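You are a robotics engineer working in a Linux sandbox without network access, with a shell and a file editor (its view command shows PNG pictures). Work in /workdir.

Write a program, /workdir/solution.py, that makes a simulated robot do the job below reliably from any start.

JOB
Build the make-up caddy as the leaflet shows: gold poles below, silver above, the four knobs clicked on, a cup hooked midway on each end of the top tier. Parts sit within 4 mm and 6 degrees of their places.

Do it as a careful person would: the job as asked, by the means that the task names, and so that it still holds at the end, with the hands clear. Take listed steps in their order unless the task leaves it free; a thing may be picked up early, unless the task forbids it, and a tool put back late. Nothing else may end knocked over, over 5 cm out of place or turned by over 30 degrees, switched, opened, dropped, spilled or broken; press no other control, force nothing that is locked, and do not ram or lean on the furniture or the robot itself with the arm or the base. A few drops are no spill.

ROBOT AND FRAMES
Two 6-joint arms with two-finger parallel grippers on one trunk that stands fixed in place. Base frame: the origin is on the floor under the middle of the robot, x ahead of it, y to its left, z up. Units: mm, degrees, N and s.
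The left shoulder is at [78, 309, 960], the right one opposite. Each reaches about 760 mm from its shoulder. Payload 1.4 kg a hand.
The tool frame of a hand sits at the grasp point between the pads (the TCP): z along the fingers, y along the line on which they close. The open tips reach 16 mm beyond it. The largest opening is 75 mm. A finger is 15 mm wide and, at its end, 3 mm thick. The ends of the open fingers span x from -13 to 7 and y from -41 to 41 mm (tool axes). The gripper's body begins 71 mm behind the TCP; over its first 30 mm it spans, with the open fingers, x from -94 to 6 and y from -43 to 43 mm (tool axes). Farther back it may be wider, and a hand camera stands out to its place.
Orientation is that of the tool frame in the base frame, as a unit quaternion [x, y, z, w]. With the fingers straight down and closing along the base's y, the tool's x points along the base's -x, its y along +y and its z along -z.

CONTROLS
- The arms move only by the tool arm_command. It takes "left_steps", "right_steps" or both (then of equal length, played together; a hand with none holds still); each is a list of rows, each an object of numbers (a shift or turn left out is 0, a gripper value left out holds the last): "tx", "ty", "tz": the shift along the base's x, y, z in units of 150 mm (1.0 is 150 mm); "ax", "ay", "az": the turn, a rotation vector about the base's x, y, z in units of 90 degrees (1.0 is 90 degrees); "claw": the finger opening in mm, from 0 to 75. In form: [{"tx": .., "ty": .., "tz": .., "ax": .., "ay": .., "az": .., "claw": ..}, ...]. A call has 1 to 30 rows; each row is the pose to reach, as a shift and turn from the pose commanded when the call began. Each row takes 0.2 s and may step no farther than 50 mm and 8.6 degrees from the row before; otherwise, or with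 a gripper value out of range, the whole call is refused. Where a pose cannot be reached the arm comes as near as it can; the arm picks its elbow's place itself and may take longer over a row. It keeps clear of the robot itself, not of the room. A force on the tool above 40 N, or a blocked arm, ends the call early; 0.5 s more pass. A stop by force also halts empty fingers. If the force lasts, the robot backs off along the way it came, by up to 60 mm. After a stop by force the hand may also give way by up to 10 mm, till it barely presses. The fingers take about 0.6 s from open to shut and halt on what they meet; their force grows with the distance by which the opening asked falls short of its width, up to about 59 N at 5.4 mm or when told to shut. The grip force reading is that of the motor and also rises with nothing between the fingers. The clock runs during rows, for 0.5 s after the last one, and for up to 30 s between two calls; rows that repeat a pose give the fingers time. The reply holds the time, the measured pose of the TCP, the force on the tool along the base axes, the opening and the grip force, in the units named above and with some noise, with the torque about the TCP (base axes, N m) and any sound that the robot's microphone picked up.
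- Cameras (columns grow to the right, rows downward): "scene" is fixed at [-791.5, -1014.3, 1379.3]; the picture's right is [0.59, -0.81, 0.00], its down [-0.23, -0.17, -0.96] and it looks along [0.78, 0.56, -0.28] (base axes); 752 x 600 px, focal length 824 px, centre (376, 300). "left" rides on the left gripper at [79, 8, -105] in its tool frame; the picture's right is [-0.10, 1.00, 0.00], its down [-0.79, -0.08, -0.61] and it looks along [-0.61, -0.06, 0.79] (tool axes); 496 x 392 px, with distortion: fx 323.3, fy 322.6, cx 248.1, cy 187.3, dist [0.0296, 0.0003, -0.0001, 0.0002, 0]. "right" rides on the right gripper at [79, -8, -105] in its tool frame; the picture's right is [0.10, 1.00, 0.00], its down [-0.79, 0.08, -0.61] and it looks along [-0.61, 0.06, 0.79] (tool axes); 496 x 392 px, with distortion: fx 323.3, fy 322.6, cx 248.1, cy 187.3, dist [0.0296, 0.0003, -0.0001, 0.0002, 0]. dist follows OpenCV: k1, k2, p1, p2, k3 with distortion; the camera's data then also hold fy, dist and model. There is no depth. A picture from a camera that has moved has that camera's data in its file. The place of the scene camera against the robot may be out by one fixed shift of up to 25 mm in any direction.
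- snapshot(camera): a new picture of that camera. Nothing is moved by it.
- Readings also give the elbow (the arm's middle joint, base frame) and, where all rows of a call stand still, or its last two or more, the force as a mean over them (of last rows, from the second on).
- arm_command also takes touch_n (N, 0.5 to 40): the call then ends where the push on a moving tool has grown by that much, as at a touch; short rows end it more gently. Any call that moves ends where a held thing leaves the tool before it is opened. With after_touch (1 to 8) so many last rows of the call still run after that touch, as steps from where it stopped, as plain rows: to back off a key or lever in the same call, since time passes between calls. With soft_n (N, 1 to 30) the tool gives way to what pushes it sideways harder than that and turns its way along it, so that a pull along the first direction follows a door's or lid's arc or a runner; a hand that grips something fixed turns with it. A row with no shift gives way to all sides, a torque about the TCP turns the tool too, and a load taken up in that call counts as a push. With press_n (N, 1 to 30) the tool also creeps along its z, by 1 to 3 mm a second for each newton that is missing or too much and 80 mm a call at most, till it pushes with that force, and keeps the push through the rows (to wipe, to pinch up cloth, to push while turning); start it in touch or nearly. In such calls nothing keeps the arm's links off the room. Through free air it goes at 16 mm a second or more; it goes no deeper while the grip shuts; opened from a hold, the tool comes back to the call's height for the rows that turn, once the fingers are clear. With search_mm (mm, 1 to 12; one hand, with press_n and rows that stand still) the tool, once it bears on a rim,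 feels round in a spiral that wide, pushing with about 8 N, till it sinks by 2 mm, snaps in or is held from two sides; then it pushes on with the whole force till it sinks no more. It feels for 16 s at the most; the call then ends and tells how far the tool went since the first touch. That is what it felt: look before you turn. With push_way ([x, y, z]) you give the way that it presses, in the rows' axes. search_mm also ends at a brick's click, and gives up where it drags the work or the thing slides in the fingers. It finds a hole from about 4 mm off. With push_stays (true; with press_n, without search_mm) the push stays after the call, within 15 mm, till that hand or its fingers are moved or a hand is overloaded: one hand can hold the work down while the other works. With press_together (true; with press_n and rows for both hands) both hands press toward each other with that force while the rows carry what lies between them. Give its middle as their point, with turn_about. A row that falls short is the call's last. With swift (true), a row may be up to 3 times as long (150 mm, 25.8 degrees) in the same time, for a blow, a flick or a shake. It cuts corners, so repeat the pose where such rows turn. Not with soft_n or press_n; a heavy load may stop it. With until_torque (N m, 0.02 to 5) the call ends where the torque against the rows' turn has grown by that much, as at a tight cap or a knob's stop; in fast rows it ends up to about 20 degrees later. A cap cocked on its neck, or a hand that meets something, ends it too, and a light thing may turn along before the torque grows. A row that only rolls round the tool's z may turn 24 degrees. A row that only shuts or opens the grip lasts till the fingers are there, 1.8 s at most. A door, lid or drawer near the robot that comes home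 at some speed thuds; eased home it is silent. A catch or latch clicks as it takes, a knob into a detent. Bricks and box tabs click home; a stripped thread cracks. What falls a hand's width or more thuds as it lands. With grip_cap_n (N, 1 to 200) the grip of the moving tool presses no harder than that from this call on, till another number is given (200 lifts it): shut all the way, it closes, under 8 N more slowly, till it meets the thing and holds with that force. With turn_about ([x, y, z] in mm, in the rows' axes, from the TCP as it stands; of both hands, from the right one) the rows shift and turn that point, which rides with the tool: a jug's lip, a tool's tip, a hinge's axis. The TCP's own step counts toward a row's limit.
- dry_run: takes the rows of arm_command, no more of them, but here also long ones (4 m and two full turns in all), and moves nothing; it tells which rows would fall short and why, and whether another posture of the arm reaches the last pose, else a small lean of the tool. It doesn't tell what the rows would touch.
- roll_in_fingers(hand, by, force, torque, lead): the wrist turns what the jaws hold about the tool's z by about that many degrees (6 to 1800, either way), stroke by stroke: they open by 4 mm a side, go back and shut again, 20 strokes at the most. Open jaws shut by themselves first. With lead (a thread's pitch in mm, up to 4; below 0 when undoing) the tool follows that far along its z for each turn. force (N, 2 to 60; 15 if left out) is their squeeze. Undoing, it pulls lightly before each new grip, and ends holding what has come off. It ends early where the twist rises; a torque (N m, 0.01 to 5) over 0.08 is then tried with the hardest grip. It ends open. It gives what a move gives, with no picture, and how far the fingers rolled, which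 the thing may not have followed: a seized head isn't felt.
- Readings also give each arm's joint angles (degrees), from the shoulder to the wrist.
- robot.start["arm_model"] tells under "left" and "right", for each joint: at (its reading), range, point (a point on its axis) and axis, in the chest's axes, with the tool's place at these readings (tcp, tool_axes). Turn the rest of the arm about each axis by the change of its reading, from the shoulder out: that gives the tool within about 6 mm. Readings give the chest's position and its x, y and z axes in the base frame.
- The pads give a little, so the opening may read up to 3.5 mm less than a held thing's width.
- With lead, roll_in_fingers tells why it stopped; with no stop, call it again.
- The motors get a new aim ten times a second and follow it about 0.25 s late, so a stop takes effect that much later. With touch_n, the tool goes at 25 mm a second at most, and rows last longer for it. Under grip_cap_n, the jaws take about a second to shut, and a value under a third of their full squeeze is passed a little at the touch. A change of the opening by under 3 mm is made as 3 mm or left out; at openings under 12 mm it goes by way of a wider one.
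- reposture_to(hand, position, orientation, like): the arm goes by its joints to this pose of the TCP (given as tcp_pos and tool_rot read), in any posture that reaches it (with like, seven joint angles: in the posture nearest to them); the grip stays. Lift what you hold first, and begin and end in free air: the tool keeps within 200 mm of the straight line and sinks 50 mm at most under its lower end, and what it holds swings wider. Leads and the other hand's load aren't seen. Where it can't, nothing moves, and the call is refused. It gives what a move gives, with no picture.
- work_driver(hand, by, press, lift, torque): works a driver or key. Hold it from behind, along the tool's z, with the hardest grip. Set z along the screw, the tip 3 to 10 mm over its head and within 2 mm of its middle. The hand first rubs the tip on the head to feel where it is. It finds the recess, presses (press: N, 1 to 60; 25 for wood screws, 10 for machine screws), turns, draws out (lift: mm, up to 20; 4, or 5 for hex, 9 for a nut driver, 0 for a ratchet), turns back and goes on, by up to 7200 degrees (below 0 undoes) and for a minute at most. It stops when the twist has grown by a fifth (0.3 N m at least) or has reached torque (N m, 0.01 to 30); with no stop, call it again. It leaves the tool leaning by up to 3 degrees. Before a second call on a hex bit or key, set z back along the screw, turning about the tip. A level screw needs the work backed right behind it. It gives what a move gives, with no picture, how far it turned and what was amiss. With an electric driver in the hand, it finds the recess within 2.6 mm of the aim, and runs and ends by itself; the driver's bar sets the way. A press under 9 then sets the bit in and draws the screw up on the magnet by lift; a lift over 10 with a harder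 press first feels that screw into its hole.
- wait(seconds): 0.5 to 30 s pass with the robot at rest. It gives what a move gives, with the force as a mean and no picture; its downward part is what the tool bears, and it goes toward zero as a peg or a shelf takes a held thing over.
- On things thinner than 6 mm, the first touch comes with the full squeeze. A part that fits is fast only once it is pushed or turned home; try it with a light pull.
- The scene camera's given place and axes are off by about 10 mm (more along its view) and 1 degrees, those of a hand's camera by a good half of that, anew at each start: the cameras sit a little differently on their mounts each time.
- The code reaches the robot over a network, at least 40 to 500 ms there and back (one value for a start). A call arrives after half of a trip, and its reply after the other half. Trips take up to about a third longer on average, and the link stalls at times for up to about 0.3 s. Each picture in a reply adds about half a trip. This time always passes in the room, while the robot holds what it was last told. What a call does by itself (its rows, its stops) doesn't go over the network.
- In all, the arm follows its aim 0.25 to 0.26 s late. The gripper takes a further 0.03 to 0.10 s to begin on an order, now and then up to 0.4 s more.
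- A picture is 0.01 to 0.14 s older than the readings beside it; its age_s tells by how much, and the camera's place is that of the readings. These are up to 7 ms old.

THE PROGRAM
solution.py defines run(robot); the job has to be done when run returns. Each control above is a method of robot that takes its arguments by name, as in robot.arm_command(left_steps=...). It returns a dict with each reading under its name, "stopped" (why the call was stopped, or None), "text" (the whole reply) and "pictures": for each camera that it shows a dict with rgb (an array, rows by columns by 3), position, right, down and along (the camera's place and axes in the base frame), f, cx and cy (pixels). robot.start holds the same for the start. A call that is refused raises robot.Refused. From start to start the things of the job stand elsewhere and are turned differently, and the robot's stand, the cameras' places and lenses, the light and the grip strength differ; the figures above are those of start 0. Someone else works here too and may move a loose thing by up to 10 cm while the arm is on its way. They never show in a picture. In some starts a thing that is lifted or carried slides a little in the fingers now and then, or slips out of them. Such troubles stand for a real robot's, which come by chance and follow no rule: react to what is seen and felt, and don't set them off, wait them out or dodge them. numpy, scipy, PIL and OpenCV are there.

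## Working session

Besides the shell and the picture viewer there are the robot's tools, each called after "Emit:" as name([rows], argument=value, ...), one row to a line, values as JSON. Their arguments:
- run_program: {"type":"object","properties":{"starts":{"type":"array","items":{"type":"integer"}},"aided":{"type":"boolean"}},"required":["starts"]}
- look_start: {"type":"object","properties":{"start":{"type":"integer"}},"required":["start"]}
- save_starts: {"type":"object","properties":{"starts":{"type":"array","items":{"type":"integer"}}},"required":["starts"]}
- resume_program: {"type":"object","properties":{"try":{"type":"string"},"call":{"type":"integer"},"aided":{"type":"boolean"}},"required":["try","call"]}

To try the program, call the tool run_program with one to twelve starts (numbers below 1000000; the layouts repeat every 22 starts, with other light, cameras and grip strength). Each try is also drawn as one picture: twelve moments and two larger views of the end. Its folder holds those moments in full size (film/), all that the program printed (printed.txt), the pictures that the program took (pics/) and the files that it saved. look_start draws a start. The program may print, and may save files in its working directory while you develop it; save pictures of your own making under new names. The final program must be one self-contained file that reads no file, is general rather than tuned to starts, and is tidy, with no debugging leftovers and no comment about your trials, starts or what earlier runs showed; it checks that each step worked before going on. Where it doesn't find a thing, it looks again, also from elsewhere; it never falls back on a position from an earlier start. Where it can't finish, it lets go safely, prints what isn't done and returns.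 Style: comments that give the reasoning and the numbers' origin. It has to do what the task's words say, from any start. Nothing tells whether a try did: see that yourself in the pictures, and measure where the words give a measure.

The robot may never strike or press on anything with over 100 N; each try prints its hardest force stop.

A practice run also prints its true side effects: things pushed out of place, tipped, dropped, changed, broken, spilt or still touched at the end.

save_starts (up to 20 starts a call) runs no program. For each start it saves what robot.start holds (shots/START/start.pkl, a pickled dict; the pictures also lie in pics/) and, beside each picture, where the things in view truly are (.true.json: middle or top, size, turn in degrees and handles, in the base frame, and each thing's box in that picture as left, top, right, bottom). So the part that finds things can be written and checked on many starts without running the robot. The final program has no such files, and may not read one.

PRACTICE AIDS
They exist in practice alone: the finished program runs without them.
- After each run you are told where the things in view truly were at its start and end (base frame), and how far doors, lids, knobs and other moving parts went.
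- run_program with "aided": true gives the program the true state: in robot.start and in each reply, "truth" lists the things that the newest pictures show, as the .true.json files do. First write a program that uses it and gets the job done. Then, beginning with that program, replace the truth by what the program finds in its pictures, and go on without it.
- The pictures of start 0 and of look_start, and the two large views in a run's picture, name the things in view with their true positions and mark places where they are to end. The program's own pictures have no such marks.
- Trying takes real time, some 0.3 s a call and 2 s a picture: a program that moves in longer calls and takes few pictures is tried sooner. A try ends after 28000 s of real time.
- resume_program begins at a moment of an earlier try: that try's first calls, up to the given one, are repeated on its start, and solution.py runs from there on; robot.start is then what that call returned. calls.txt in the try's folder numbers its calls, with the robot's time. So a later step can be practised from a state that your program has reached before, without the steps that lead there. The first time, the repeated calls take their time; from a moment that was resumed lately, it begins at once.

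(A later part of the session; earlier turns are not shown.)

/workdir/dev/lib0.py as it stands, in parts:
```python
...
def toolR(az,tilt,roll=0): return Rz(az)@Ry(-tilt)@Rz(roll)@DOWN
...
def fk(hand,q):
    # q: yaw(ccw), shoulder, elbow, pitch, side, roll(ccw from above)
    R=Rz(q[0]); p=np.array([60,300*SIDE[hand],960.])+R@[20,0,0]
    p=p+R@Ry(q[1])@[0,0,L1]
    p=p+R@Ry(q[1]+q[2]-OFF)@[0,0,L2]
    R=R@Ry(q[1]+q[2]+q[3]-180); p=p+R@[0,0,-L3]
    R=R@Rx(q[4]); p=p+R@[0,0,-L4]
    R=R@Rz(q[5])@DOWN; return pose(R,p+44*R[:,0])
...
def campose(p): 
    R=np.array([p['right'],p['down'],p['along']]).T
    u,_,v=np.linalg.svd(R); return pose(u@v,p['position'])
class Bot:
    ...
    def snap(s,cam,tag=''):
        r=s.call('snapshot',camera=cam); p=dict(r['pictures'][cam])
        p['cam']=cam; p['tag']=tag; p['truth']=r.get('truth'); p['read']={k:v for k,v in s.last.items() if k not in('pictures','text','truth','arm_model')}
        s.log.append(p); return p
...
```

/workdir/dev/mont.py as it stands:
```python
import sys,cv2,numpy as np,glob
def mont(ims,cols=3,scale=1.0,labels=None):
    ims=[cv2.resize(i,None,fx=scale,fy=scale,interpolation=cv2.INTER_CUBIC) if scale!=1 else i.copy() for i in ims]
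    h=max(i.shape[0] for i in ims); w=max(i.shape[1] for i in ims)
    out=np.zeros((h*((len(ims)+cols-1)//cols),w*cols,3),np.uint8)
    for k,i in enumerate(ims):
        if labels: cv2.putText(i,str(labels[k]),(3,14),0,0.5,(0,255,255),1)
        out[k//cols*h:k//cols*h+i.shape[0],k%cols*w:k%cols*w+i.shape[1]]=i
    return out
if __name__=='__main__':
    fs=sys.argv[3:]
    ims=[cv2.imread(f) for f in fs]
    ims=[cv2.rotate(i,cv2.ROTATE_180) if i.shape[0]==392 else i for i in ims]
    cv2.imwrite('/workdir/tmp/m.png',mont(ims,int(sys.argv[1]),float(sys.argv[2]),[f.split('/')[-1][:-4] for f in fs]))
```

```bash
cd /workdir; cat dev/vis0.py; cat dev/t4.py
```

```text
from lib0 import *
OUTLINE,DARK,ANY=1,2,3
def circle(r,z,at=(0,0),n=20):
    a=np.arange(n)*2*np.pi/n; r=r*2/(1+math.cos(math.pi/n))
    return np.c_[at[0]+r*np.cos(a),at[1]+r*np.sin(a),np.full(n,float(z))]
def rrect(hx,hy,r,z,at=(0,0),n=4):
    pts=[]
    for k,(sx,sy) in enumerate([(1,1),(-1,1),(-1,-1),(1,-1)]):
        for a in (k+np.linspace(0,1,n))*np.pi/2:
            pts.append([at[0]+sx*(hx-r)+r*math.cos(a),at[1]+sy*(hy-r)+r*math.sin(a),z])
    return np.array(pts,float)
class Shape:
    """lofts: list of rings [(points, kind)], from the underside outward, up and inward."""
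    def __init__(s,lofts):
        V,Q,E=[],[],[]
        for loft in lofts:
            n=len(loft[0][0]); v0=len(V); q0=len(Q); m=len(loft)
            for ring,_ in loft: V.extend(ring)
            for k in range(m-1):
                for i in range(n):
                    j=(i+1)%n; a=v0+k*n
                    Q.append([a+i,a+j,a+n+j,a+n+i])
                    E.append([a+j,a+n+j,q0+k*n+i,q0+k*n+j,0])
                    if k: E.append([a+i,a+j,q0+k*n+i,q0+(k-1)*n+i,loft[k][1]])
        s.V,s.Q,s.E=np.array(V),np.array(Q),np.array(E)
        P=s.V[s.Q]; s.N=np.cross(P[:,2]-P[:,0],P[:,3]-P[:,1]); s.mid=P.mean(1)
def lathe(prof,at=(0,0),n=20): return [(circle(max(p[0],1e-3),p[1],at,n),p[2] if len(p)>2 else 0) for p in prof]
def tray(hx,hy,r,z0,z1,wall,floor,at=(0,0),kinds=(0,0,DARK,0),n=4,bev=0.0):
    c=lambda z:(rrect(.01,.01,.005,z,at,n),0)
    return [c(z0),(rrect(hx-bev,hy-bev,r-bev,z0,at,n),kinds[0]),(rrect(hx,hy,r,z0+bev+.01,at,n),0),(rrect(hx,hy,r,z1,at,n),kinds[1]),(rrect(hx-wall,hy-wall,max(r-wall,.5),z1,at,n),kinds[2]),
            (rrect(hx-wall,hy-wall,max(r-wall,.5),floor,at,n),kinds[3]),c(floor)]
def box(x0,x1,y0,y1,z0,z1,kind=0):
    r=lambda z,k=1:np.array([[x1,y1,z],[x0,y1,z],[x0,y0,z],[x1,y0,z]],float)*[k,k,1]+(1-k)*np.array([(x0+x1)/2,(y0+y1)/2,0])
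    return [(r(z0,1e-3),0),(r(z0),0),(r(z1),kind),(r(z1,1e-3),0)]
CORN=[(1,1),(-1,1),(-1,-1),(1,-1)]
DIM=dict(px=88,py=48,b_r=8,b_z0=16,b_wall=2,b_floor=18,s_out=10,s_in=7,s_top=41.5,s_ch=1.0,b_bev=2.0,
  t_r=8,t_wall=2,t_floor=2,t_bo=8,t_bi=4.0,t_bz=10,t_bev=2.0,g_sh=90,v_sh=65.5,pin=3.8,tip=2,tipr=1.5,
  c_x=17,c_y=22,c_h=43,c_r=5,c_wall=2.5,h_x=25,h_y=18,h_z=45,h_lip=32,h_in=14.5,k_r=10.5,k_s=7,k_z=25.5,k_b=4.2,
  m_x=160,m_y=380,m_h=9,hold_r=12.5,hold_h=18,b_top=42,t_top=26)
def shapes(d):
    g=type('D',(),d); S={}
    holes=[(a*g.px,b*g.py) for a,b in CORN]
    S['base']=Shape([tray(100,60,g.b_r,g.b_z0,g.b_top,g.b_wall,g.b_floor,kinds=(0,0,0,0),bev=g.b_bev)]+[lathe([(0,g.b_floor),(g.s_out,g.b_floor),(g.s_out,g.s_top),(g.s_in+g.s_ch,g.s_top),(g.s_in,g.s_top-g.s_ch,DARK),(g.s_in,g.b_floor+.5),(0,g.b_floor+.5)],h) for h in holes])
    S['tier']=Shape([tray(100,60,g.t_r,0,g.t_top,g.t_wall,g.t_floor,kinds=(0,0,0,0),bev=g.t_bev)]+[lathe([(0,g.t_floor),(g.t_bo,g.t_floor),(g.t_bo,g.t_bz),(g.t_bi,g.t_bz,DARK),(g.t_bi,g.t_floor+.5),(0,g.t_floor+.5)],h,16) for h in holes])
    for n,sh,L in (('gold',g.g_sh,118),('silver',g.v_sh,87)):
        S[n]=Shape([lathe([(0,0),(7,0),(7,sh,ANY),(g.pin,sh),(g.pin,L-g.tip),(g.tipr,L),(0,L)])])
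    S['cup']=Shape([tray(g.c_x,g.c_y,g.c_r,0,g.c_h,g.c_wall,2,bev=1.0),box(g.h_in,g.h_x,-g.h_y,g.h_y,g.c_h,g.h_z),box(g.h_x-2,g.h_x,-g.h_y,g.h_y,g.h_lip,g.c_h)])
    a0=-math.acos(g.k_s/g.k_r)
    S['knob']=Shape([lathe([(0,15),(g.k_b,15),(g.k_b,0,DARK),(g.k_s,0)]+[(g.k_r*math.cos(a),g.k_z+g.k_r*math.sin(a)) for a in np.linspace(a0,np.pi/2,12)])])
    S['mat']=Shape([box(-g.m_x,g.m_x,-g.m_y,g.m_y,-.01,0,ANY)])
    S['holder']=Shape([lathe([(0,0),(g.hold_r,0),(g.hold_r,g.hold_h),(0,g.hold_h)])])
    return S
class View:
    def __init__(s,p):
        s.p=p; s.T=campose(p); s.T0=s.T.copy(); s.rgb=p['rgb']; s.h,s.w=s.rgb.shape[:2]
        s.f=np.array([p['f'],p.get('fy',p['f'])]); s.c=np.array([p['cx'],p['cy']]); s.k=p['dist'][0] if 'dist' in p else 0.
        I=s.rgb.astype(np.float32); B=cv2.GaussianBlur(I,(0,0),1.0)+8
        u=np.log(B[...,0]/B[...,1]); v=np.log(B[...,2]/B[...,1]); L=B.mean(2)
        m=(L>np.percentile(L,60))&(L<250)&(abs(u)<.25)&(abs(v)<.3)
        s.wb=np.array([np.exp(-np.median(u[m])),1,np.exp(-np.median(v[m])-.05)],np.float32)
        s.I=I*s.wb; u=u+np.log(s.wb[0]); v=v+np.log(s.wb[2])
        s.pink=(u>.2)&(v>-.05); s.u,s.v=u,v
        s.dark=cv2.dilate(cv2.morphologyEx(((L<95)&(abs(u)<.12)&(abs(v)<.17)&(np.arange(s.h)[:,None]>130)).astype(np.uint8),cv2.MORPH_OPEN,np.ones((5,5))),np.ones((7,7)))>0
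    def proj(s,Pc):
        x=Pc[...,:2]/np.maximum(Pc[...,2:],1); return s.c+s.f*x*(1+s.k*np.minimum((x*x).sum(-1,keepdims=True),4))
    def ray(s,uv):
        x=(np.asarray(uv,float)-s.c)/s.f; y=x
        for _ in range(3): y=x/(1+s.k*(y*y).sum(-1,keepdims=True))
        return np.concatenate([y,np.ones(y.shape[:-1]+(1,))],-1)
def hidden(tris,Pc,slack=1.0):
    if not len(tris) or not len(Pc): return np.zeros(len(Pc),bool)
    a,b,c=tris[:,0],tris[:,1],tris[:,2]; n=np.cross(b-a,c-a); d=(n*a).sum(1)
    P=Pc.astype(np.float32); f=lambda x:x.T.astype(np.float32)
    m=(P@f(np.cross(a,b))<0)&(P@f(np.cross(b,c))<0)&(P@f(np.cross(c,a))<0)
    i,j=np.nonzero(m); t=d[j]/(Pc[i]*n[j]).sum(1); out=np.zeros(len(Pc),bool)
    out[i[(1-t)*np.linalg.norm(Pc[i],axis=1)>slack]]=True
    return out
def front_tris(S,M):
    eye=inv(M)[:3,3]; q=S.Q[((eye-S.mid)*S.N).sum(1)>0]; V=app(M,S.V)
    return V[np.r_[q[:,[0,1,2]],q[:,[0,2,3]]]]
def contour(v,S,M,tris,gap=3.0):
    eye=inv(M)[:3,3]; fr=((eye-S.mid)*S.N).sum(1)>0; E=S.E
    f1,f2=fr[E[:,2]],fr[E[:,3]]; sil=f1!=f2
    keep=sil|((E[:,4]>0)&f1); E=E[keep]; sil=sil[keep]; f1=f1[keep]
    V=app(M,S.V); ok=(V[E[:,0],2]>20)|(V[E[:,1],2]>20); E,sil,f1=E[ok],sil[ok],f1[ok]
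    uv=v.proj(V); ln=np.minimum(np.linalg.norm(uv[E[:,0]]-uv[E[:,1]],axis=1),1500)
    cum=np.cumsum(ln)
    if not len(cum): return None
    at=np.arange(gap/2,cum[-1],gap); k=np.searchsorted(cum,at); t=((cum[k]-at)/ln[k])[:,None]
    i,j=E[k,0],E[k,1]; P=V[i]*t+V[j]*(1-t); p=v.proj(P)
    d=V[j]-V[i]; tan=v.proj(P+.5*d/np.linalg.norm(d,axis=1,keepdims=True))-p; tan/=np.linalg.norm(tan,axis=1,keepdims=True)+1e-9
    n=np.c_[-tan[:,1],tan[:,0]]*np.where(f1[k],1,-1)[:,None]   # away from the face that is seen (or from the later ring)
    ok=(P[:,2]>20)&(p[:,0]>4)&(p[:,1]>4)&(p[:,0]<v.w-5)&(p[:,1]<v.h-5)
    ok[ok]=~v.dark[p[ok,1].round().astype(int),p[ok,0].round().astype(int)]
    ok[ok]=~hidden(tris,P[ok])
    kind=E[k,4].copy(); sl=sil[k]
    # a bore's near rim hides the bore: the dark side is then the one away from the seen face
    sign=np.where((kind==DARK)&~f1[k],-1,1)
    c=dict(i=i[ok],j=j[ok],t=t[ok],n=(n*sign[:,None])[ok],kind=kind[ok],sil=sl[ok])
    own=front_tris(S,M); P=P[ok]; out=v.ray(p[ok]+2.0*n[ok])*3000
    free=~hidden(own,out)
    c['kind']=np.where(c['sil']&free,OUTLINE,c['kind'])
    c['n']=np.where((c['kind']==OUTLINE)[:,None],n[ok],c['n'])
    m=c['kind']>0
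    return {a:b[m] for a,b in c.items()}
TINT={'base':'pink','cup':'pink','knob':'pink','gold':'gold','holder':'gold'}
def measure(v,p,n,kind,name,reach):
    s=np.arange(-reach-2,reach+2.01,.5,dtype=np.float32); tan=np.c_[-n[:,1],n[:,0]]
    prof=0
    for o in (-1.2,0,1.2):
        q=(p[:,None]+o*tan[:,None]+s[None,:,None]*n[:,None]).astype(np.float32)
        prof=prof+cv2.remap(v.I,q[...,0],q[...,1],cv2.INTER_LINEAR,borderMode=cv2.BORDER_REPLICATE)/3
    g=(2*(prof[:,4:]-prof[:,:-4])+2*(prof[:,3:-1]-prof[:,1:-3]))/6; s=s[2:-2]
    lum=prof[:,2:-2].mean(2)+25; R,G,B=g[...,0],g[...,1],g[...,2]; gl=(R+G+B)/3
    mag=np.sqrt(gl**2+2*((R-gl)**2+(G-gl)**2+(B-gl)**2))
    tint=TINT.get(name)
    if tint=='pink': out=np.maximum(0,-(R-1.35*G+.35*B))*1.5
    elif tint=='gold': out=np.maximum(0,-(R*.7+.3*G-B))*1.3
    else: out=mag
    st=np.where((kind==OUTLINE)[:,None],out,np.where((kind==DARK)[:,None],np.maximum(0,gl),mag))/lum
    pk=(st[:,1:-1]>=st[:,:-2])&(st[:,1:-1]>st[:,2:])&(st[:,1:-1]>.018)
    sc=np.where(pk,np.minimum(st[:,1:-1],.15)*np.exp(-.5*(s[1:-1]/(.6*reach))**2),0)
    k=sc.argmax(1)+1; r=np.arange(len(k)); a,b,c=st[r,k-1],st[r,k],st[r,k+1]
    off=s[k]+.25*(a-c)/np.minimum(a-2*b+c,-1e-9)
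    return off,np.where(sc.max(1)>0,np.minimum(b/.08,1),0)
def twist(x): return pose(Rot.from_rotvec(x[3:]).as_matrix(),x[:3])
def observe(v,things,S,reach,gap=3.0,only=None):
    Ms=[inv(v.T)@t['T'] for t in things]
    tris=np.concatenate([front_tris(S[t['name']],M) for t,M in zip(things,Ms)])
    obs=[]
    for k,(t,M) in enumerate(zip(things,Ms)):
        if only is not None and k not in only: continue
        Sh=S[t['name']]; c=contour(v,Sh,M,tris,gap*(3 if t['name']=='mat' else 1))
        if c is None or not len(c['i']): continue
        p=v.proj(app(M,Sh.V[c['i']]*c['t']+Sh.V[c['j']]*(1-c['t'])))
        off,w=measure(v,p,c['n'],c['kind'],t['name'],reach)
        c.update(k=k,p=p,q=p+off[:,None]*c['n'],w=w,off=off); obs.append(c)
    return obs
def resid(v,things,S,obs):
    out=[]
    for c in obs:
        t=things[c['k']]; Sh=S[t['name']]
        out.append(((v.proj(app(inv(v.T)@t['T'],Sh.V[c['i']]*c['t']+Sh.V[c['j']]*(1-c['t'])))-c['q'])*c['n']).sum(1))
    return np.concatenate(out) if out else np.zeros(0)
def draw(v,obs,sc=2):
    im=cv2.resize(v.rgb[...,::-1].copy(),None,fx=sc,fy=sc,interpolation=cv2.INTER_CUBIC)
    for c in obs:
        for p,w,o,k in zip(c['p'],c['w'],c['off'],c['kind']):
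            col=((0,255,0) if k==OUTLINE else (255,255,0)) if w>0 and abs(o)<1 else (0,0,255)
            cv2.circle(im,tuple(((p+.5)*sc-.5).round().astype(int).tolist()),1 if sc>2 else 0,col,-1)
    return cv2.rotate(im,cv2.ROTATE_180) if v.h==392 else im
def fit_cam(v,things,S,reaches,only=None):
    for reach in reaches:
        obs=observe(v,things,S,reach,only=only)
        if not obs: return obs
        w0=np.concatenate([c['w'] for c in obs])
        for it in range(4):
            r=resid(v,things,S,obs); T=v.T; J=[]
            for a in range(6):
                x=np.zeros(6); x[a]=.1 if a<3 else 5e-4; v.T=T@twist(x); J.append((resid(v,things,S,obs)-r)/x[a])
            J=np.array(J).T; w=w0/(1+(r/max(.4,reach/(3+2*it)))**2)
            D=inv(v.T0)@T; e=np.r_[D[:3,3],np.radians(vr(D[:3,:3]))]; W=np.diag([1/15**2]*3+[1/.08**2]*3)*max(1,reach)**2*2
            v.T=T@twist(-np.linalg.solve(J.T@(J*w[:,None])+W,J.T@(w*r)+W@e))
    return observe(v,things,S,2,only=only)
NAMES={'base':42,'tier':26,'gold':118,'silver':87,'cup':45,'knob':36}
def from_truth(t):
    n=[k for k in NAMES if k in t['name']][0]
    return dict(name=n,T=pose(Rz(t['yaw']),np.array(t['centre'])-[0,0,NAMES[n]/2])@(pose(Rz(90),[0,-4,0]) if n=='cup' else np.eye(4)),tilt=t['tilt'],c=t['centre'])
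from vis0 import *
from mont import mont
import glob
# rings: z, xf, xb, yin, yout
F=np.array([[16,6.5,-6.5,0,2.7],[-10.3,6.2,-29.5,.8,7.5],[-45,5.9,-62,3.3,22.3],[-62,6,-75,4,25]],float)
def finger(F,s):
    rings=[np.array([[xf,s*yo,z],[xb,s*yo,z],[xb,s*yi,z],[xf,s*yi,z]])[::s] for z,xf,xb,yi,yo in F[::-1]]
    cap=lambda r:r.mean(0)+1e-3*(r-r.mean(0))
    return Shape([[(r,0) for r in [cap(rings[0])]+rings+[cap(rings[-1])]]])
def sh(F): return {'f1':finger(F,1),'f-1':finger(F,-1)}
G=[]
for d in sorted(glob.glob('/workdir/runs/006_*')):
    log=pickle.load(open(d+'/log.pkl','rb'))
    for h in SIDE:
        vs=[]
        for p in log:
            if p['cam']==h and p['tag'] in('finger75','finger45','finger14'):
                v=View(p); v.dark[:]=False; v.dark[320:]=True; w=p['read'][h+'_gripper_width']; v.th=[dict(name='f%d'%s,T=pose(None,[0,s*w/2,0])) for s in(1,-1)]; vs.append(v)
        G.append(dict(h=h,vs=vs,x=np.zeros(6),d=d[-2:]))
import vis0
def meas(v,p,n,kind,name,reach):
    s=np.arange(-reach-2,reach+2.01,.5,dtype=np.float32); q=(p[:,None]+s[None,:,None]*n[:,None]).astype(np.float32)
    prof=cv2.remap(cv2.GaussianBlur(v.I.mean(2),(0,0),.7),q[...,0],q[...,1],cv2.INTER_LINEAR,borderMode=cv2.BORDER_REPLICATE)
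    st=(prof[:,4:]-prof[:,:-4]+prof[:,3:-1]-prof[:,1:-3])*(prof[:,:-4]<110); s=s[2:-2]
    k=(st[:,1:-1]*np.exp(-.5*(s[1:-1]/reach)**2)).argmax(1)+1; r=np.arange(len(k)); a,b,c=st[r,k-1],st[r,k],st[r,k+1]
    return s[k]+np.clip(.25*(a-c)/np.minimum(a-2*b+c,-1e-9),-.5,.5),(b>30)*1.
vis0.measure=meas
free=[(i,j) for i in range(3) for j in range(5) if (i,j) not in((0,0),(2,0),(0,1))]
for stage,reach in enumerate([25,15,10,6,4,3,2,2]):
    S=sh(F)
    for g in G:
        for v in g['vs']: v.T=CAM[g['h']]@twist(g['x']); v.obs=observe(v,v.th,S,reach)
    for it in range(3):
        S=sh(F); Sd=[]
        for ij in free: F2=F.copy(); F2[ij]+=.05; Sd.append(sh(F2))
        n=len(free); H=np.eye(n+6*len(G))*0; b=np.zeros(len(H)); H[range(n),range(n)]=1 if stage>1 else 1e3; R=[]
        for k,g in enumerate(G):
            cols=list(range(n))+list(range(n+6*k,n+6*k+6))
            for v in g['vs']:
                v.T=CAM[g['h']]@twist(g['x']); r=resid(v,v.th,S,v.obs); J=[(resid(v,v.th,s,v.obs)-r)/.05 for s in Sd]
                for a in range(6):
                    x=g['x'].copy(); e=.1 if a<3 else 5e-4; x[a]+=e; v.T=CAM[g['h']]@twist(x); J.append((resid(v,v.th,S,v.obs)-r)/e)
                J=np.array(J).T; w=np.concatenate([c['w'] for c in v.obs])/(1+(r/max(.4,reach/5))**2); R.append(r[w>.02])
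                H[np.ix_(cols,cols)]+=J.T@(J*w[:,None]); b[cols]+=J.T@(w*r)
            W=np.array([1/4**2]*3+[1/.006**2]*3)*2; ii=cols[n:]; H[ii,ii]+=W; b[ii]+=W*g['x']
        x=-np.linalg.solve(H,b)
        for k,ij in enumerate(free): F[ij]+=x[k]
        for k,g in enumerate(G): g['x']+=x[n+6*k:n+6*k+6]
    print(reach,np.median(abs(np.concatenate(R))).round(3))
print(F)
X=np.array([np.r_[CAM[g['h']][:3,:3]@g['x'][:3],np.degrees(CAM[g['h']][:3,:3]@g['x'][3:])] for g in G]); print(X[0::2].mean(0),X[1::2].mean(0),X.std(0),np.linalg.norm(X[:,:3],axis=1))
ims=[]
for g in (G[4],G[9],G[12]):
    v=g['vs'][0]; v.T=CAM[g['h']]@twist(g['x']); ims.append(draw(v,observe(v,v.th,sh(F),2),3)[:800,100:1400])
cv2.imwrite('/workdir/tmp/m.png',mont([cv2.resize(i,None,fx=.5,fy=.5,interpolation=cv2.INTER_AREA) for i in ims],3))
```

View /workdir/start0/pics/000_scene.png

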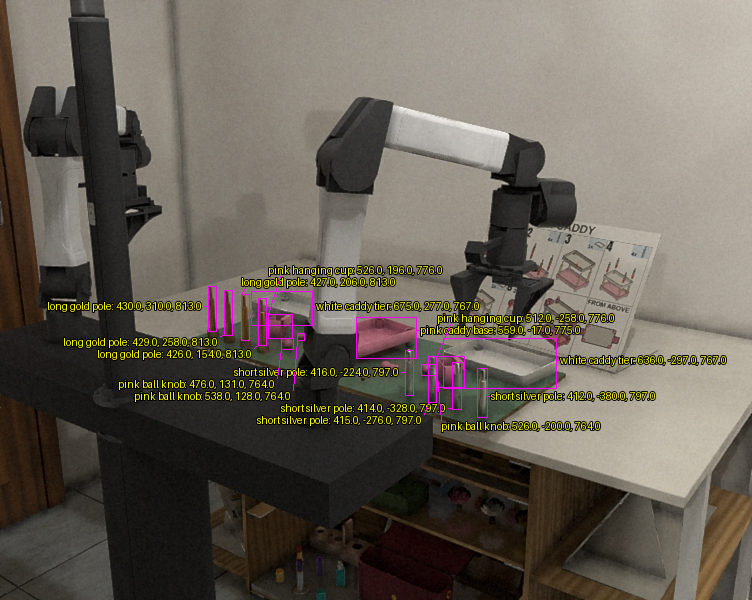

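```bash
cd /workdir; cat dev/mont.py; cat dev/t3.py | head -60; cat > /tmp/a.py <<'E'
import sys; sys.path.insert(0,'/workdir/dev')
from lib0 import *
from mont import mont
log=pickle.load(open('/workdir/runs/006_start3/log.pkl','rb'))
ims=[cv2.rotate(p['rgb'][...,::-1].copy(),cv2.ROTATE_180) for p in log if p['tag'].startswith('survey')]
print([(p['cam'],p['tag']) for p in log])
cv2.imwrite('/workdir/tmp/m.png',mont([cv2.resize(i,None,fx=.8,fy=.8,interpolation=cv2.INTER_AREA) for i in ims],4))
E
python3 /tmp/a.py
```

```text
import sys,cv2,numpy as np,glob
def mont(ims,cols=3,scale=1.0,labels=None):
    ims=[cv2.resize(i,None,fx=scale,fy=scale,interpolation=cv2.INTER_CUBIC) if scale!=1 else i.copy() for i in ims]
    h=max(i.shape[0] for i in ims); w=max(i.shape[1] for i in ims)
    out=np.zeros((h*((len(ims)+cols-1)//cols),w*cols,3),np.uint8)
    for k,i in enumerate(ims):
        if labels: cv2.putText(i,str(labels[k]),(3,14),0,0.5,(0,255,255),1)
        out[k//cols*h:k//cols*h+i.shape[0],k%cols*w:k%cols*w+i.shape[1]]=i
    return out
if __name__=='__main__':
    fs=sys.argv[3:]
    ims=[cv2.imread(f) for f in fs]
    ims=[cv2.rotate(i,cv2.ROTATE_180) if i.shape[0]==392 else i for i in ims]
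    cv2.imwrite('/workdir/tmp/m.png',mont(ims,int(sys.argv[1]),float(sys.argv[2]),[f.split('/')[-1][:-4] for f in fs]))
from ba import *
from scipy.optimize import least_squares
sets,dim=pickle.load(open('/workdir/tmp/ba.pkl','rb'))
for vs,th in sets:
  for h in SIDE:
    V=[v for v in vs if v.p['cam']==h]
    if len(V)<8: continue
    Q=[ik(h,v.T0@inv(CAM[h])) for v in V]
    def res(x,raw=False):
        out=[]
        for v,q in zip(V,Q):
            T=fk(h,q+x[:6])@CAM[h]@twist(np.r_[x[6:9],np.radians(x[9:12])]); D=v.T@inv(T); P=app(T,[0,-30,220])
            out.append(np.r_[app(D,P)-P,vr(D[:3,:3])*(1 if raw else 3)])
        return np.array(out) if raw else np.r_[np.ravel(out),x[:6]/2*.5,x[6:9]/4*.5,x[9:]/.5*.5]
    x=least_squares(res,np.zeros(12),loss='soft_l1').x
    print(vs[0].run,h,len(V),x[:6],x[6:9],x[9:],'rms',np.sqrt((res(x,1)**2).mean(0)))
[('left', 'survey1'), ('right', 'survey0'), ('left', 'survey2'), ('right', 'survey5'), ('left', 'survey3'), ('right', 'survey6'), ('left', 'survey7'), ('right', 'survey4'), ('left', 'survey4'), ('right', 'survey7'), ('left', 'survey6'), ('right', 'survey3'), ('left', 'survey5'), ('right', 'survey2'), ('left', 'survey0'), ('right', 'survey1'), ('scene', 'scene'), ('left', 'finger75'), ('right', 'finger75'), ('left', 'finger45'), ('right', 'finger45'), ('left', 'finger14'), ('right', 'finger14'), ('left', 'finger0'), ('right', 'finger0')]
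```

View /workdir/tmp/m.png

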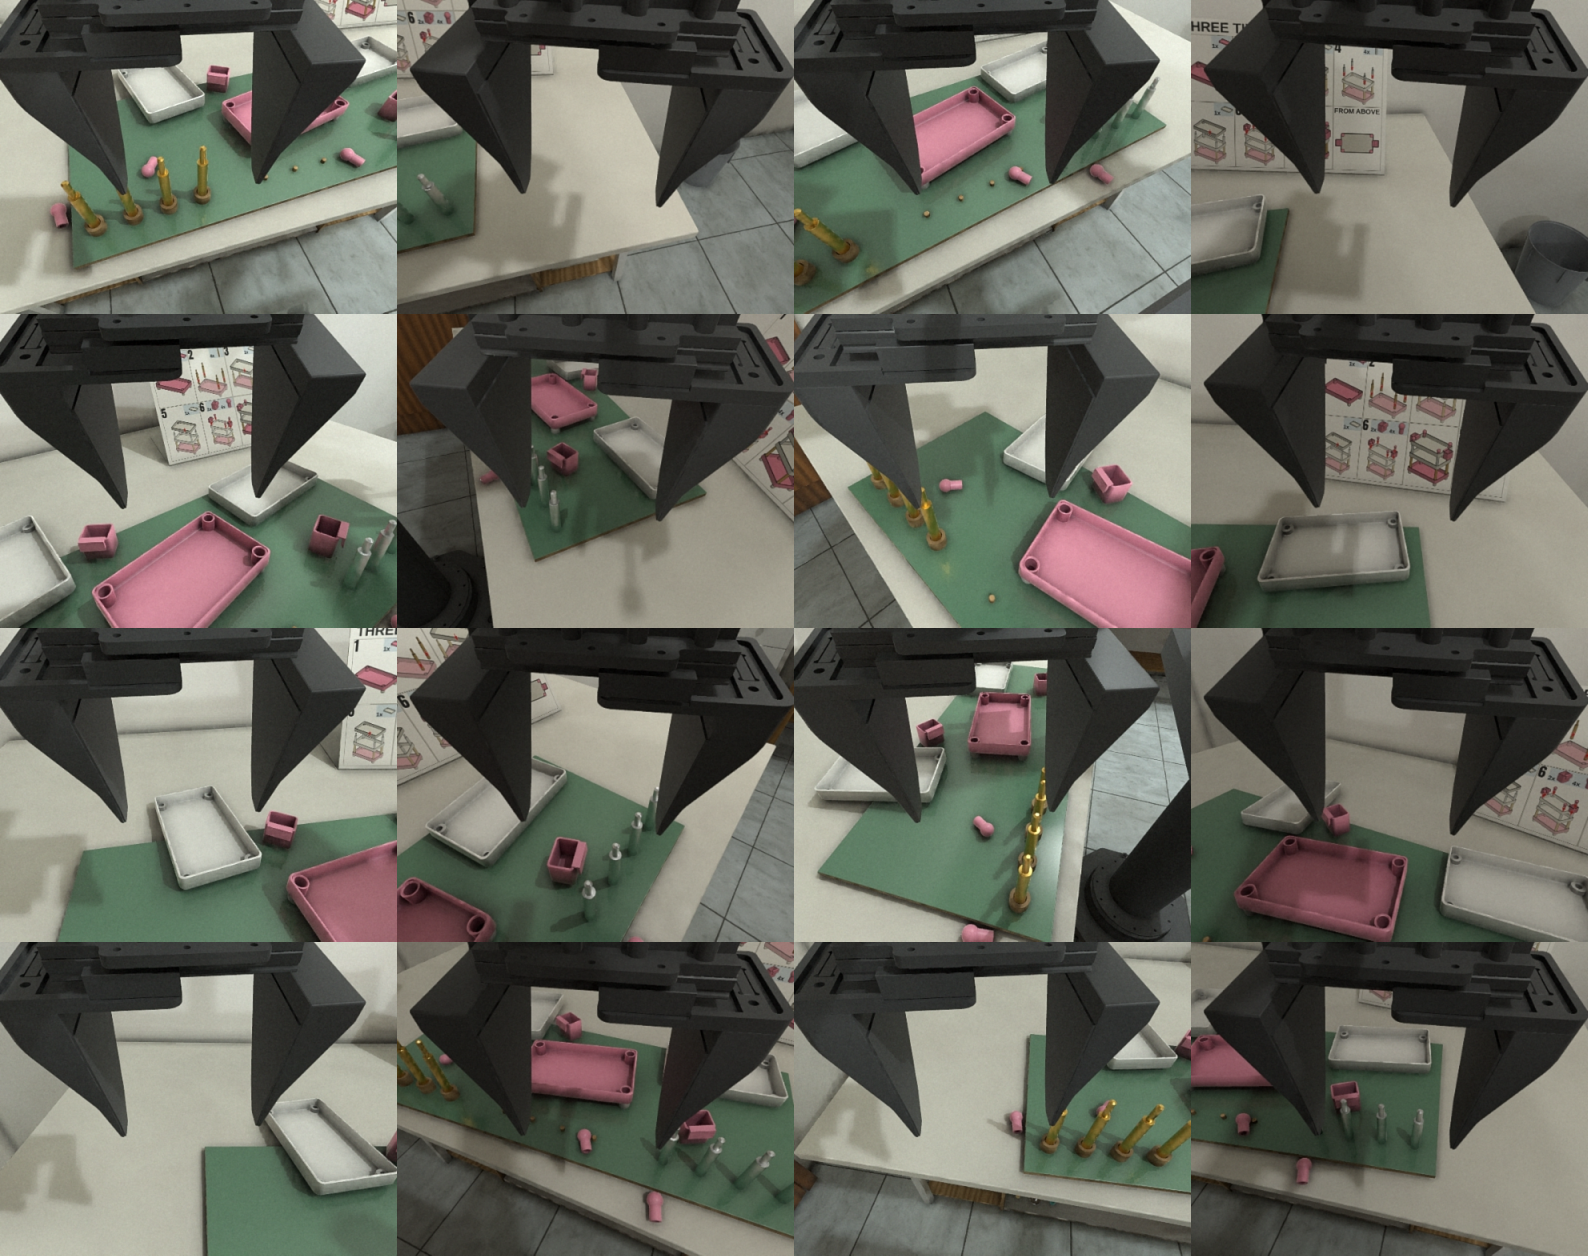

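```bash
mkdir -p /workdir/dev/src; cd /workdir/dev; cat > build.py <<'E'
import glob,sys
s='\n\n'.join(open(f).read().rstrip('\n')+'\n' for f in sorted(glob.glob('/workdir/dev/src/*.py')))
open('/workdir/dev/caddy.py','w').write(s)
if 'final' in sys.argv: open('/workdir/solution.py','w').write(s)
E
cat > src/10_geometry.py <<'E'
"""Builds the three-tier make-up caddy with two soft arms and their hand cameras.

The arms' readings are centimetres off at the fingertips, and the fits are tighter than a
millimetre. So everything is done by sight: outlines of known parts are matched to the edges in
the hand cameras' pictures, and one Kalman filter holds the parts' poses together with the errors
of the arms. While one hand fits a part, the other watches from the side.

Units are mm and degrees. A pose is a 4 x 4 matrix; most functions also take stacks of them.
"""
import itertools
import math

import cv2
import numpy as np
from scipy.spatial import cKDTree
from scipy.spatial.transform import Rotation

X, Y, Z = 0, 1, 2


# ---------------------------------------------------------------------------------------- poses

def shift(x=0.0, y=0.0, z=0.0):
    x, y, z = np.broadcast_arrays(x, y, z)
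    T = np.tile(np.eye(4), x.shape + (1, 1))
    T[..., X, 3], T[..., Y, 3], T[..., Z, 3] = x, y, z
    return T


def turn(axis, degrees):
    a, i, j = np.radians(degrees), (axis + 1) % 3, (axis + 2) % 3
    T = np.tile(np.eye(4), np.shape(a) + (1, 1))
    T[..., i, i] = T[..., j, j] = np.cos(a)
    T[..., j, i], T[..., i, j] = np.sin(a), -np.sin(a)
    return T


def pose(axes, place):
    """The pose with these (nearly) square axes as its columns."""
    u, _, v = np.linalg.svd(axes)
    T = shift(*place)
    T[:3, :3] = u @ v
    return T


def inverse(T):
    out = np.array(T)
    out[..., :3, :3] = np.swapaxes(T[..., :3, :3], -1, -2)
    out[..., :3, 3:] = -out[..., :3, :3] @ T[..., :3, 3:]
    return out


def apply(T, points):
    points = np.asarray(points, float)
    place = T[..., None, :3, 3] if points.ndim > 1 else T[..., :3, 3]
    return points @ np.swapaxes(T[..., :3, :3], -1, -2) + place


def twist(v):
    """The pose for a shift v[:3] and a rotation vector v[3:]."""
    T = shift(*v[:3])
    T[:3, :3] = cv2.Rodrigues(np.radians(np.asarray(v[3:], float)))[0]
    return T


def untwist(T):
    return np.r_[T[:3, 3], Rotation.from_matrix(T[:3, :3]).as_rotvec(degrees=True)]


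def step_between(A, B):
    """The shift and the turn about A's origin that lead from A to B, in the outer axes."""
    return np.r_[B[:3, 3] - A[:3, 3], untwist(B @ inverse(A))[3:]]


def stepped(A, step):
    T = twist(np.r_[0, 0, 0, step[3:]]) @ A
    T[:3, 3] = A[:3, 3] + step[:3]
    return T


def adjoint(T):
    """Carries a small twist from T's own frame to the outer one."""
    R, out = T[:3, :3], np.zeros((6, 6))
    out[:3, :3] = out[3:, 3:] = R
    out[:3, 3:] = np.radians(np.cross(T[:3, 3], R.T).T)
    return out


def norm(v):
    return np.linalg.norm(v, axis=-1)


def unit(v):
    return v / (norm(v)[..., None] + 1e-9)


def grid(*ranges):
    """Every combination of the values, as one flat array for each range."""
    return [a.ravel() for a in np.meshgrid(*ranges, indexing="ij")]


# ------------------------------------------------------------------------------ the arms' build

# Lengths and ranges from robot.start["arm_model"]. The joints are counted so that both arms obey
# the same formulas: yaw, shoulder, elbow, wrist pitch, wrist side, roll.
SIDES = {"left": 1, "right": -1}
UPPER_ARM, FOREARM, ELBOW_BEND, WRIST, HAND, TCP_OFFSET = 264.0, 252.24, 13.76, 74.0, 166.3, 44.0
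JOINT_AXES = (Z, Y, Y, Y, X, Z)
JOINT_LOW = np.array([-148, -88, ELBOW_BEND + 12, -88, -88, -118])   # the elbow never quite straight
JOINT_HIGH = np.array([148, 118, 175, 88, 88, 118])
DOWN = turn(Y, 180)
FLANGE_TO_TOOL = shift(-TCP_OFFSET, 0, -HAND) @ DOWN


def shoulder(side):
    return np.array([60.0, 300.0 * side, 960.0])


def link_steps(side, q):
    """From each joint's frame to the next."""
    q = np.moveaxis(q, -1, 0)
    return [shift(*shoulder(side)) @ turn(Z, q[0]),
            shift(x=20) @ turn(Y, q[1]),
            shift(z=UPPER_ARM) @ turn(Y, q[2] - ELBOW_BEND),
            shift(z=FOREARM) @ turn(Y, q[3] + ELBOW_BEND - 180),
            shift(z=-WRIST) @ turn(X, q[4]),
            turn(Z, q[5])]


def link_frames(side, q):
    """The six joints' frames, and the tool's as the last."""
    return list(itertools.accumulate(link_steps(side, q) + [FLANGE_TO_TOOL], np.matmul))


def forward(side, q):
    return link_frames(side, q)[-1]


def backward(side, T):
    """The joints for a tool pose, elbow up. Out of reach, the elbow comes out straight."""
    flange = T @ inverse(FLANGE_TO_TOOL)
    x, y, z = np.moveaxis(flange[..., :3, 3] - shoulder(side), -1, 0)
    yaw = np.degrees(np.arctan2(y, x))
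    M = turn(Z, -yaw) @ flange
    pitch = np.arctan2(M[..., 0, 2], M[..., 2, 2])
    out, up = np.hypot(x, y) - 20 + WRIST * np.sin(pitch), z + WRIST * np.cos(pitch)
    cosine = (out ** 2 + up ** 2 - UPPER_ARM ** 2 - FOREARM ** 2) / (2 * UPPER_ARM * FOREARM)
    elbow = np.arccos(np.clip(cosine, -1, 1))
    lean = np.arctan2(out, up) - np.arctan2(FOREARM * np.sin(elbow), UPPER_ARM + FOREARM * np.cos(elbow))
    rest = np.degrees([lean, elbow, pitch - lean - elbow, np.arcsin(np.clip(-M[..., 1, 2], -1, 1)),
                       np.arctan2(M[..., 1, 0], M[..., 1, 1])])
    return np.stack([yaw, *rest], -1) + [0, 0, ELBOW_BEND, 180 - ELBOW_BEND, 0, 0]


def joint_margin(q):
    return np.minimum(q - JOINT_LOW, JOINT_HIGH - q).min(-1)


def pointing(heading, tilt):
    """Fingers that close level, tilted from straight down toward the heading, camera behind."""
    return turn(Z, heading) @ turn(Y, -np.asarray(tilt)) @ DOWN


def camera_mount(side):
    """The hand camera in the tool frame, as the task gives it."""
    axes = [[-0.0974 * side, 0.9952, 0], [-0.787, -0.077 * side, -0.612], [-0.609, -0.0598 * side, 0.7907]]
    return pose(np.transpose(axes), [79.3, 7.9 * side, -104.6])
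E
cat > /tmp/a.py <<'E'
import sys; sys.path.insert(0,'/workdir/dev')
import lib0,pickle,numpy as np
import caddy as c
q=np.array([[20,10,90,30,-20,40.],[-30,40,60,-30,50,-100]])
print(abs(c.forward(1,q)[1]-lib0.fk('left',q[1])).max(), c.backward(-1,c.forward(-1,q)), c.backward(1,c.forward(1,q[0])))
print(abs(c.pointing(20,30)[:3,:3]-lib0.toolR(20,30)).max())
T=c.twist([10,20,30,20,30,40]); d=np.array([.1,.2,.3,.01,.02,-.01]); print(c.untwist(T@c.twist(d)@c.inverse(T)), c.adjoint(T)@d)
log=pickle.load(open('/workdir/runs/006_start3/log.pkl','rb'))
for p in log[:2]:
    print({k:v for k,v in p.items() if k not in('rgb','truth','read')}); print(p['read'])
for h,s in c.SIDES.items():
  D=[c.untwist(c.inverse(c.camera_mount(s))@c.inverse(c.pose(c.Rotation.from_quat(p['read'][h+'_tool_rot']).as_matrix(),p['read'][h+'_tcp_pos']))@lib0.campose(p)) for p in log if p['cam']==h]
  print(np.median(D,0),np.std(D,0))
E
python3 build.py; python3 /tmp/a.py
```

```text
2.2737367544323206e-13 [[  20.   10.   90.   30.  -20.   40.]
 [ -30.   40.   60.  -30.   50. -100.]] [ 20.  10.  90.  30. -20.  40.]
1.6653345369377348e-16
[ 0.12  0.17  0.31 -0.01  0.02 -0.  ] [ 0.12  0.17  0.31 -0.01  0.02 -0.  ]
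{'position': array([ 194.2,  300.6, 1094.2]), 'right': array([0.26, 0.97, 0.  ]), 'down': array([ 0.77, -0.21,  0.61]), 'along': array([ 0.59, -0.16, -0.79]), 'f': 323.3, 'cx': 248.1, 'cy': 187.3, 'fy': 322.6, 'dist': array([ 0.03,  0.  , -0.  ,  0.  ,  0.  ]), 'model': 'radial', 'age_s': 0.02, 'cam': 'left', 'tag': 'survey1'}
{'stopped': None, 'time_s': 2.7, 'left_tcp_pos': [271.3, 280.5, 990.0], 'left_tool_rot': [0.084, 0.996, 0.003, -0.001], 'left_ft_force': [0.9, -0.3, 1.0], 'left_wrist_torque': [0.04, -0.04, 0.01], 'left_gripper_width': 75.1, 'left_grasp_force': 0.1, 'left_joint angles': [6.2, -3.3, 0.0, 105.6, 77.9, 90.3, -3.4], 'left_elbow': [64.9, 299.0, 1224.1], 'right_tcp_pos': [250.9, -469.9, 988.9], 'right_tool_rot': [0.135, 0.991, -0.001, -0.002], 'right_ft_force': [0.3, -0.6, 0.1], 'right_wrist_torque': [0.0, 0.01, -0.02], 'right_gripper_width': 75.1, 'right_grasp_force': 0.0, 'right_joint angles': [-37.8, 5.2, 0.0, 97.2, 77.7, 90.2, -22.3], 'right_elbow': [95.1, -327.1, 1223.0], "left joints allow a turn about the tool's z of": [120.0, -130.0], "right joints allow a turn about the tool's z of": [150.0, -100.0], 'chest position': [0.3, -0.2, 960.1], 'chest axes': [[1.0, 0.0, 0.0], [0.0, 1.0, 0.0], [0.0, 0.0, 1.0]]}
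{'position': array([ 172.9, -456. , 1093.8]), 'right': array([ 0.17,  0.99, -0.  ]), 'down': array([ 0.78, -0.13,  0.61]), 'along': array([ 0.6 , -0.11, -0.79]), 'f': 323.3, 'cx': 248.1, 'cy': 187.3, 'fy': 322.6, 'dist': array([ 0.03,  0.  , -0.  ,  0.  ,  0.  ]), 'model': 'radial', 'age_s': 0.031, 'cam': 'right', 'tag': 'survey0'}
{'stopped': None, 'time_s': 2.7, 'left_tcp_pos': [271.3, 280.5, 990.0], 'left_tool_rot': [0.084, 0.996, 0.003, -0.001], 'left_ft_force': [0.9, -0.3, 1.0], 'left_wrist_torque': [0.04, -0.04, 0.01], 'left_gripper_width': 75.1, 'left_grasp_force': 0.1, 'left_joint angles': [6.2, -3.3, 0.0, 105.6, 77.9, 90.3, -3.4], 'left_elbow': [64.9, 299.0, 1224.1], 'right_tcp_pos': [250.9, -469.9, 988.9], 'right_tool_rot': [0.135, 0.991, -0.001, -0.002], 'right_ft_force': [0.3, -0.6, 0.1], 'right_wrist_torque': [0.0, 0.01, -0.02], 'right_gripper_width': 75.1, 'right_grasp_force': 0.0, 'right_joint angles': [-37.8, 5.2, 0.0, 97.2, 77.7, 90.2, -22.3], 'right_elbow': [95.1, -327.1, 1223.0], "left joints allow a turn about the tool's z of": [120.0, -130.0], "right joints allow a turn about the tool's z of": [150.0, -100.0], 'chest position': [0.3, -0.2, 960.1], 'chest axes': [[1.0, 0.0, 0.0], [0.0, 1.0, 0.0], [0.0, 0.0, 1.0]]}
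[-0.26 -0.61 -0.49  0.02  0.03 -0.01] [0.34 0.27 0.31 0.06 0.06 0.04]
[ 0.15  0.06 -0.15  0.02  0.01 -0.05] [0.2  0.14 0.19 0.04 0.05 0.05]
```

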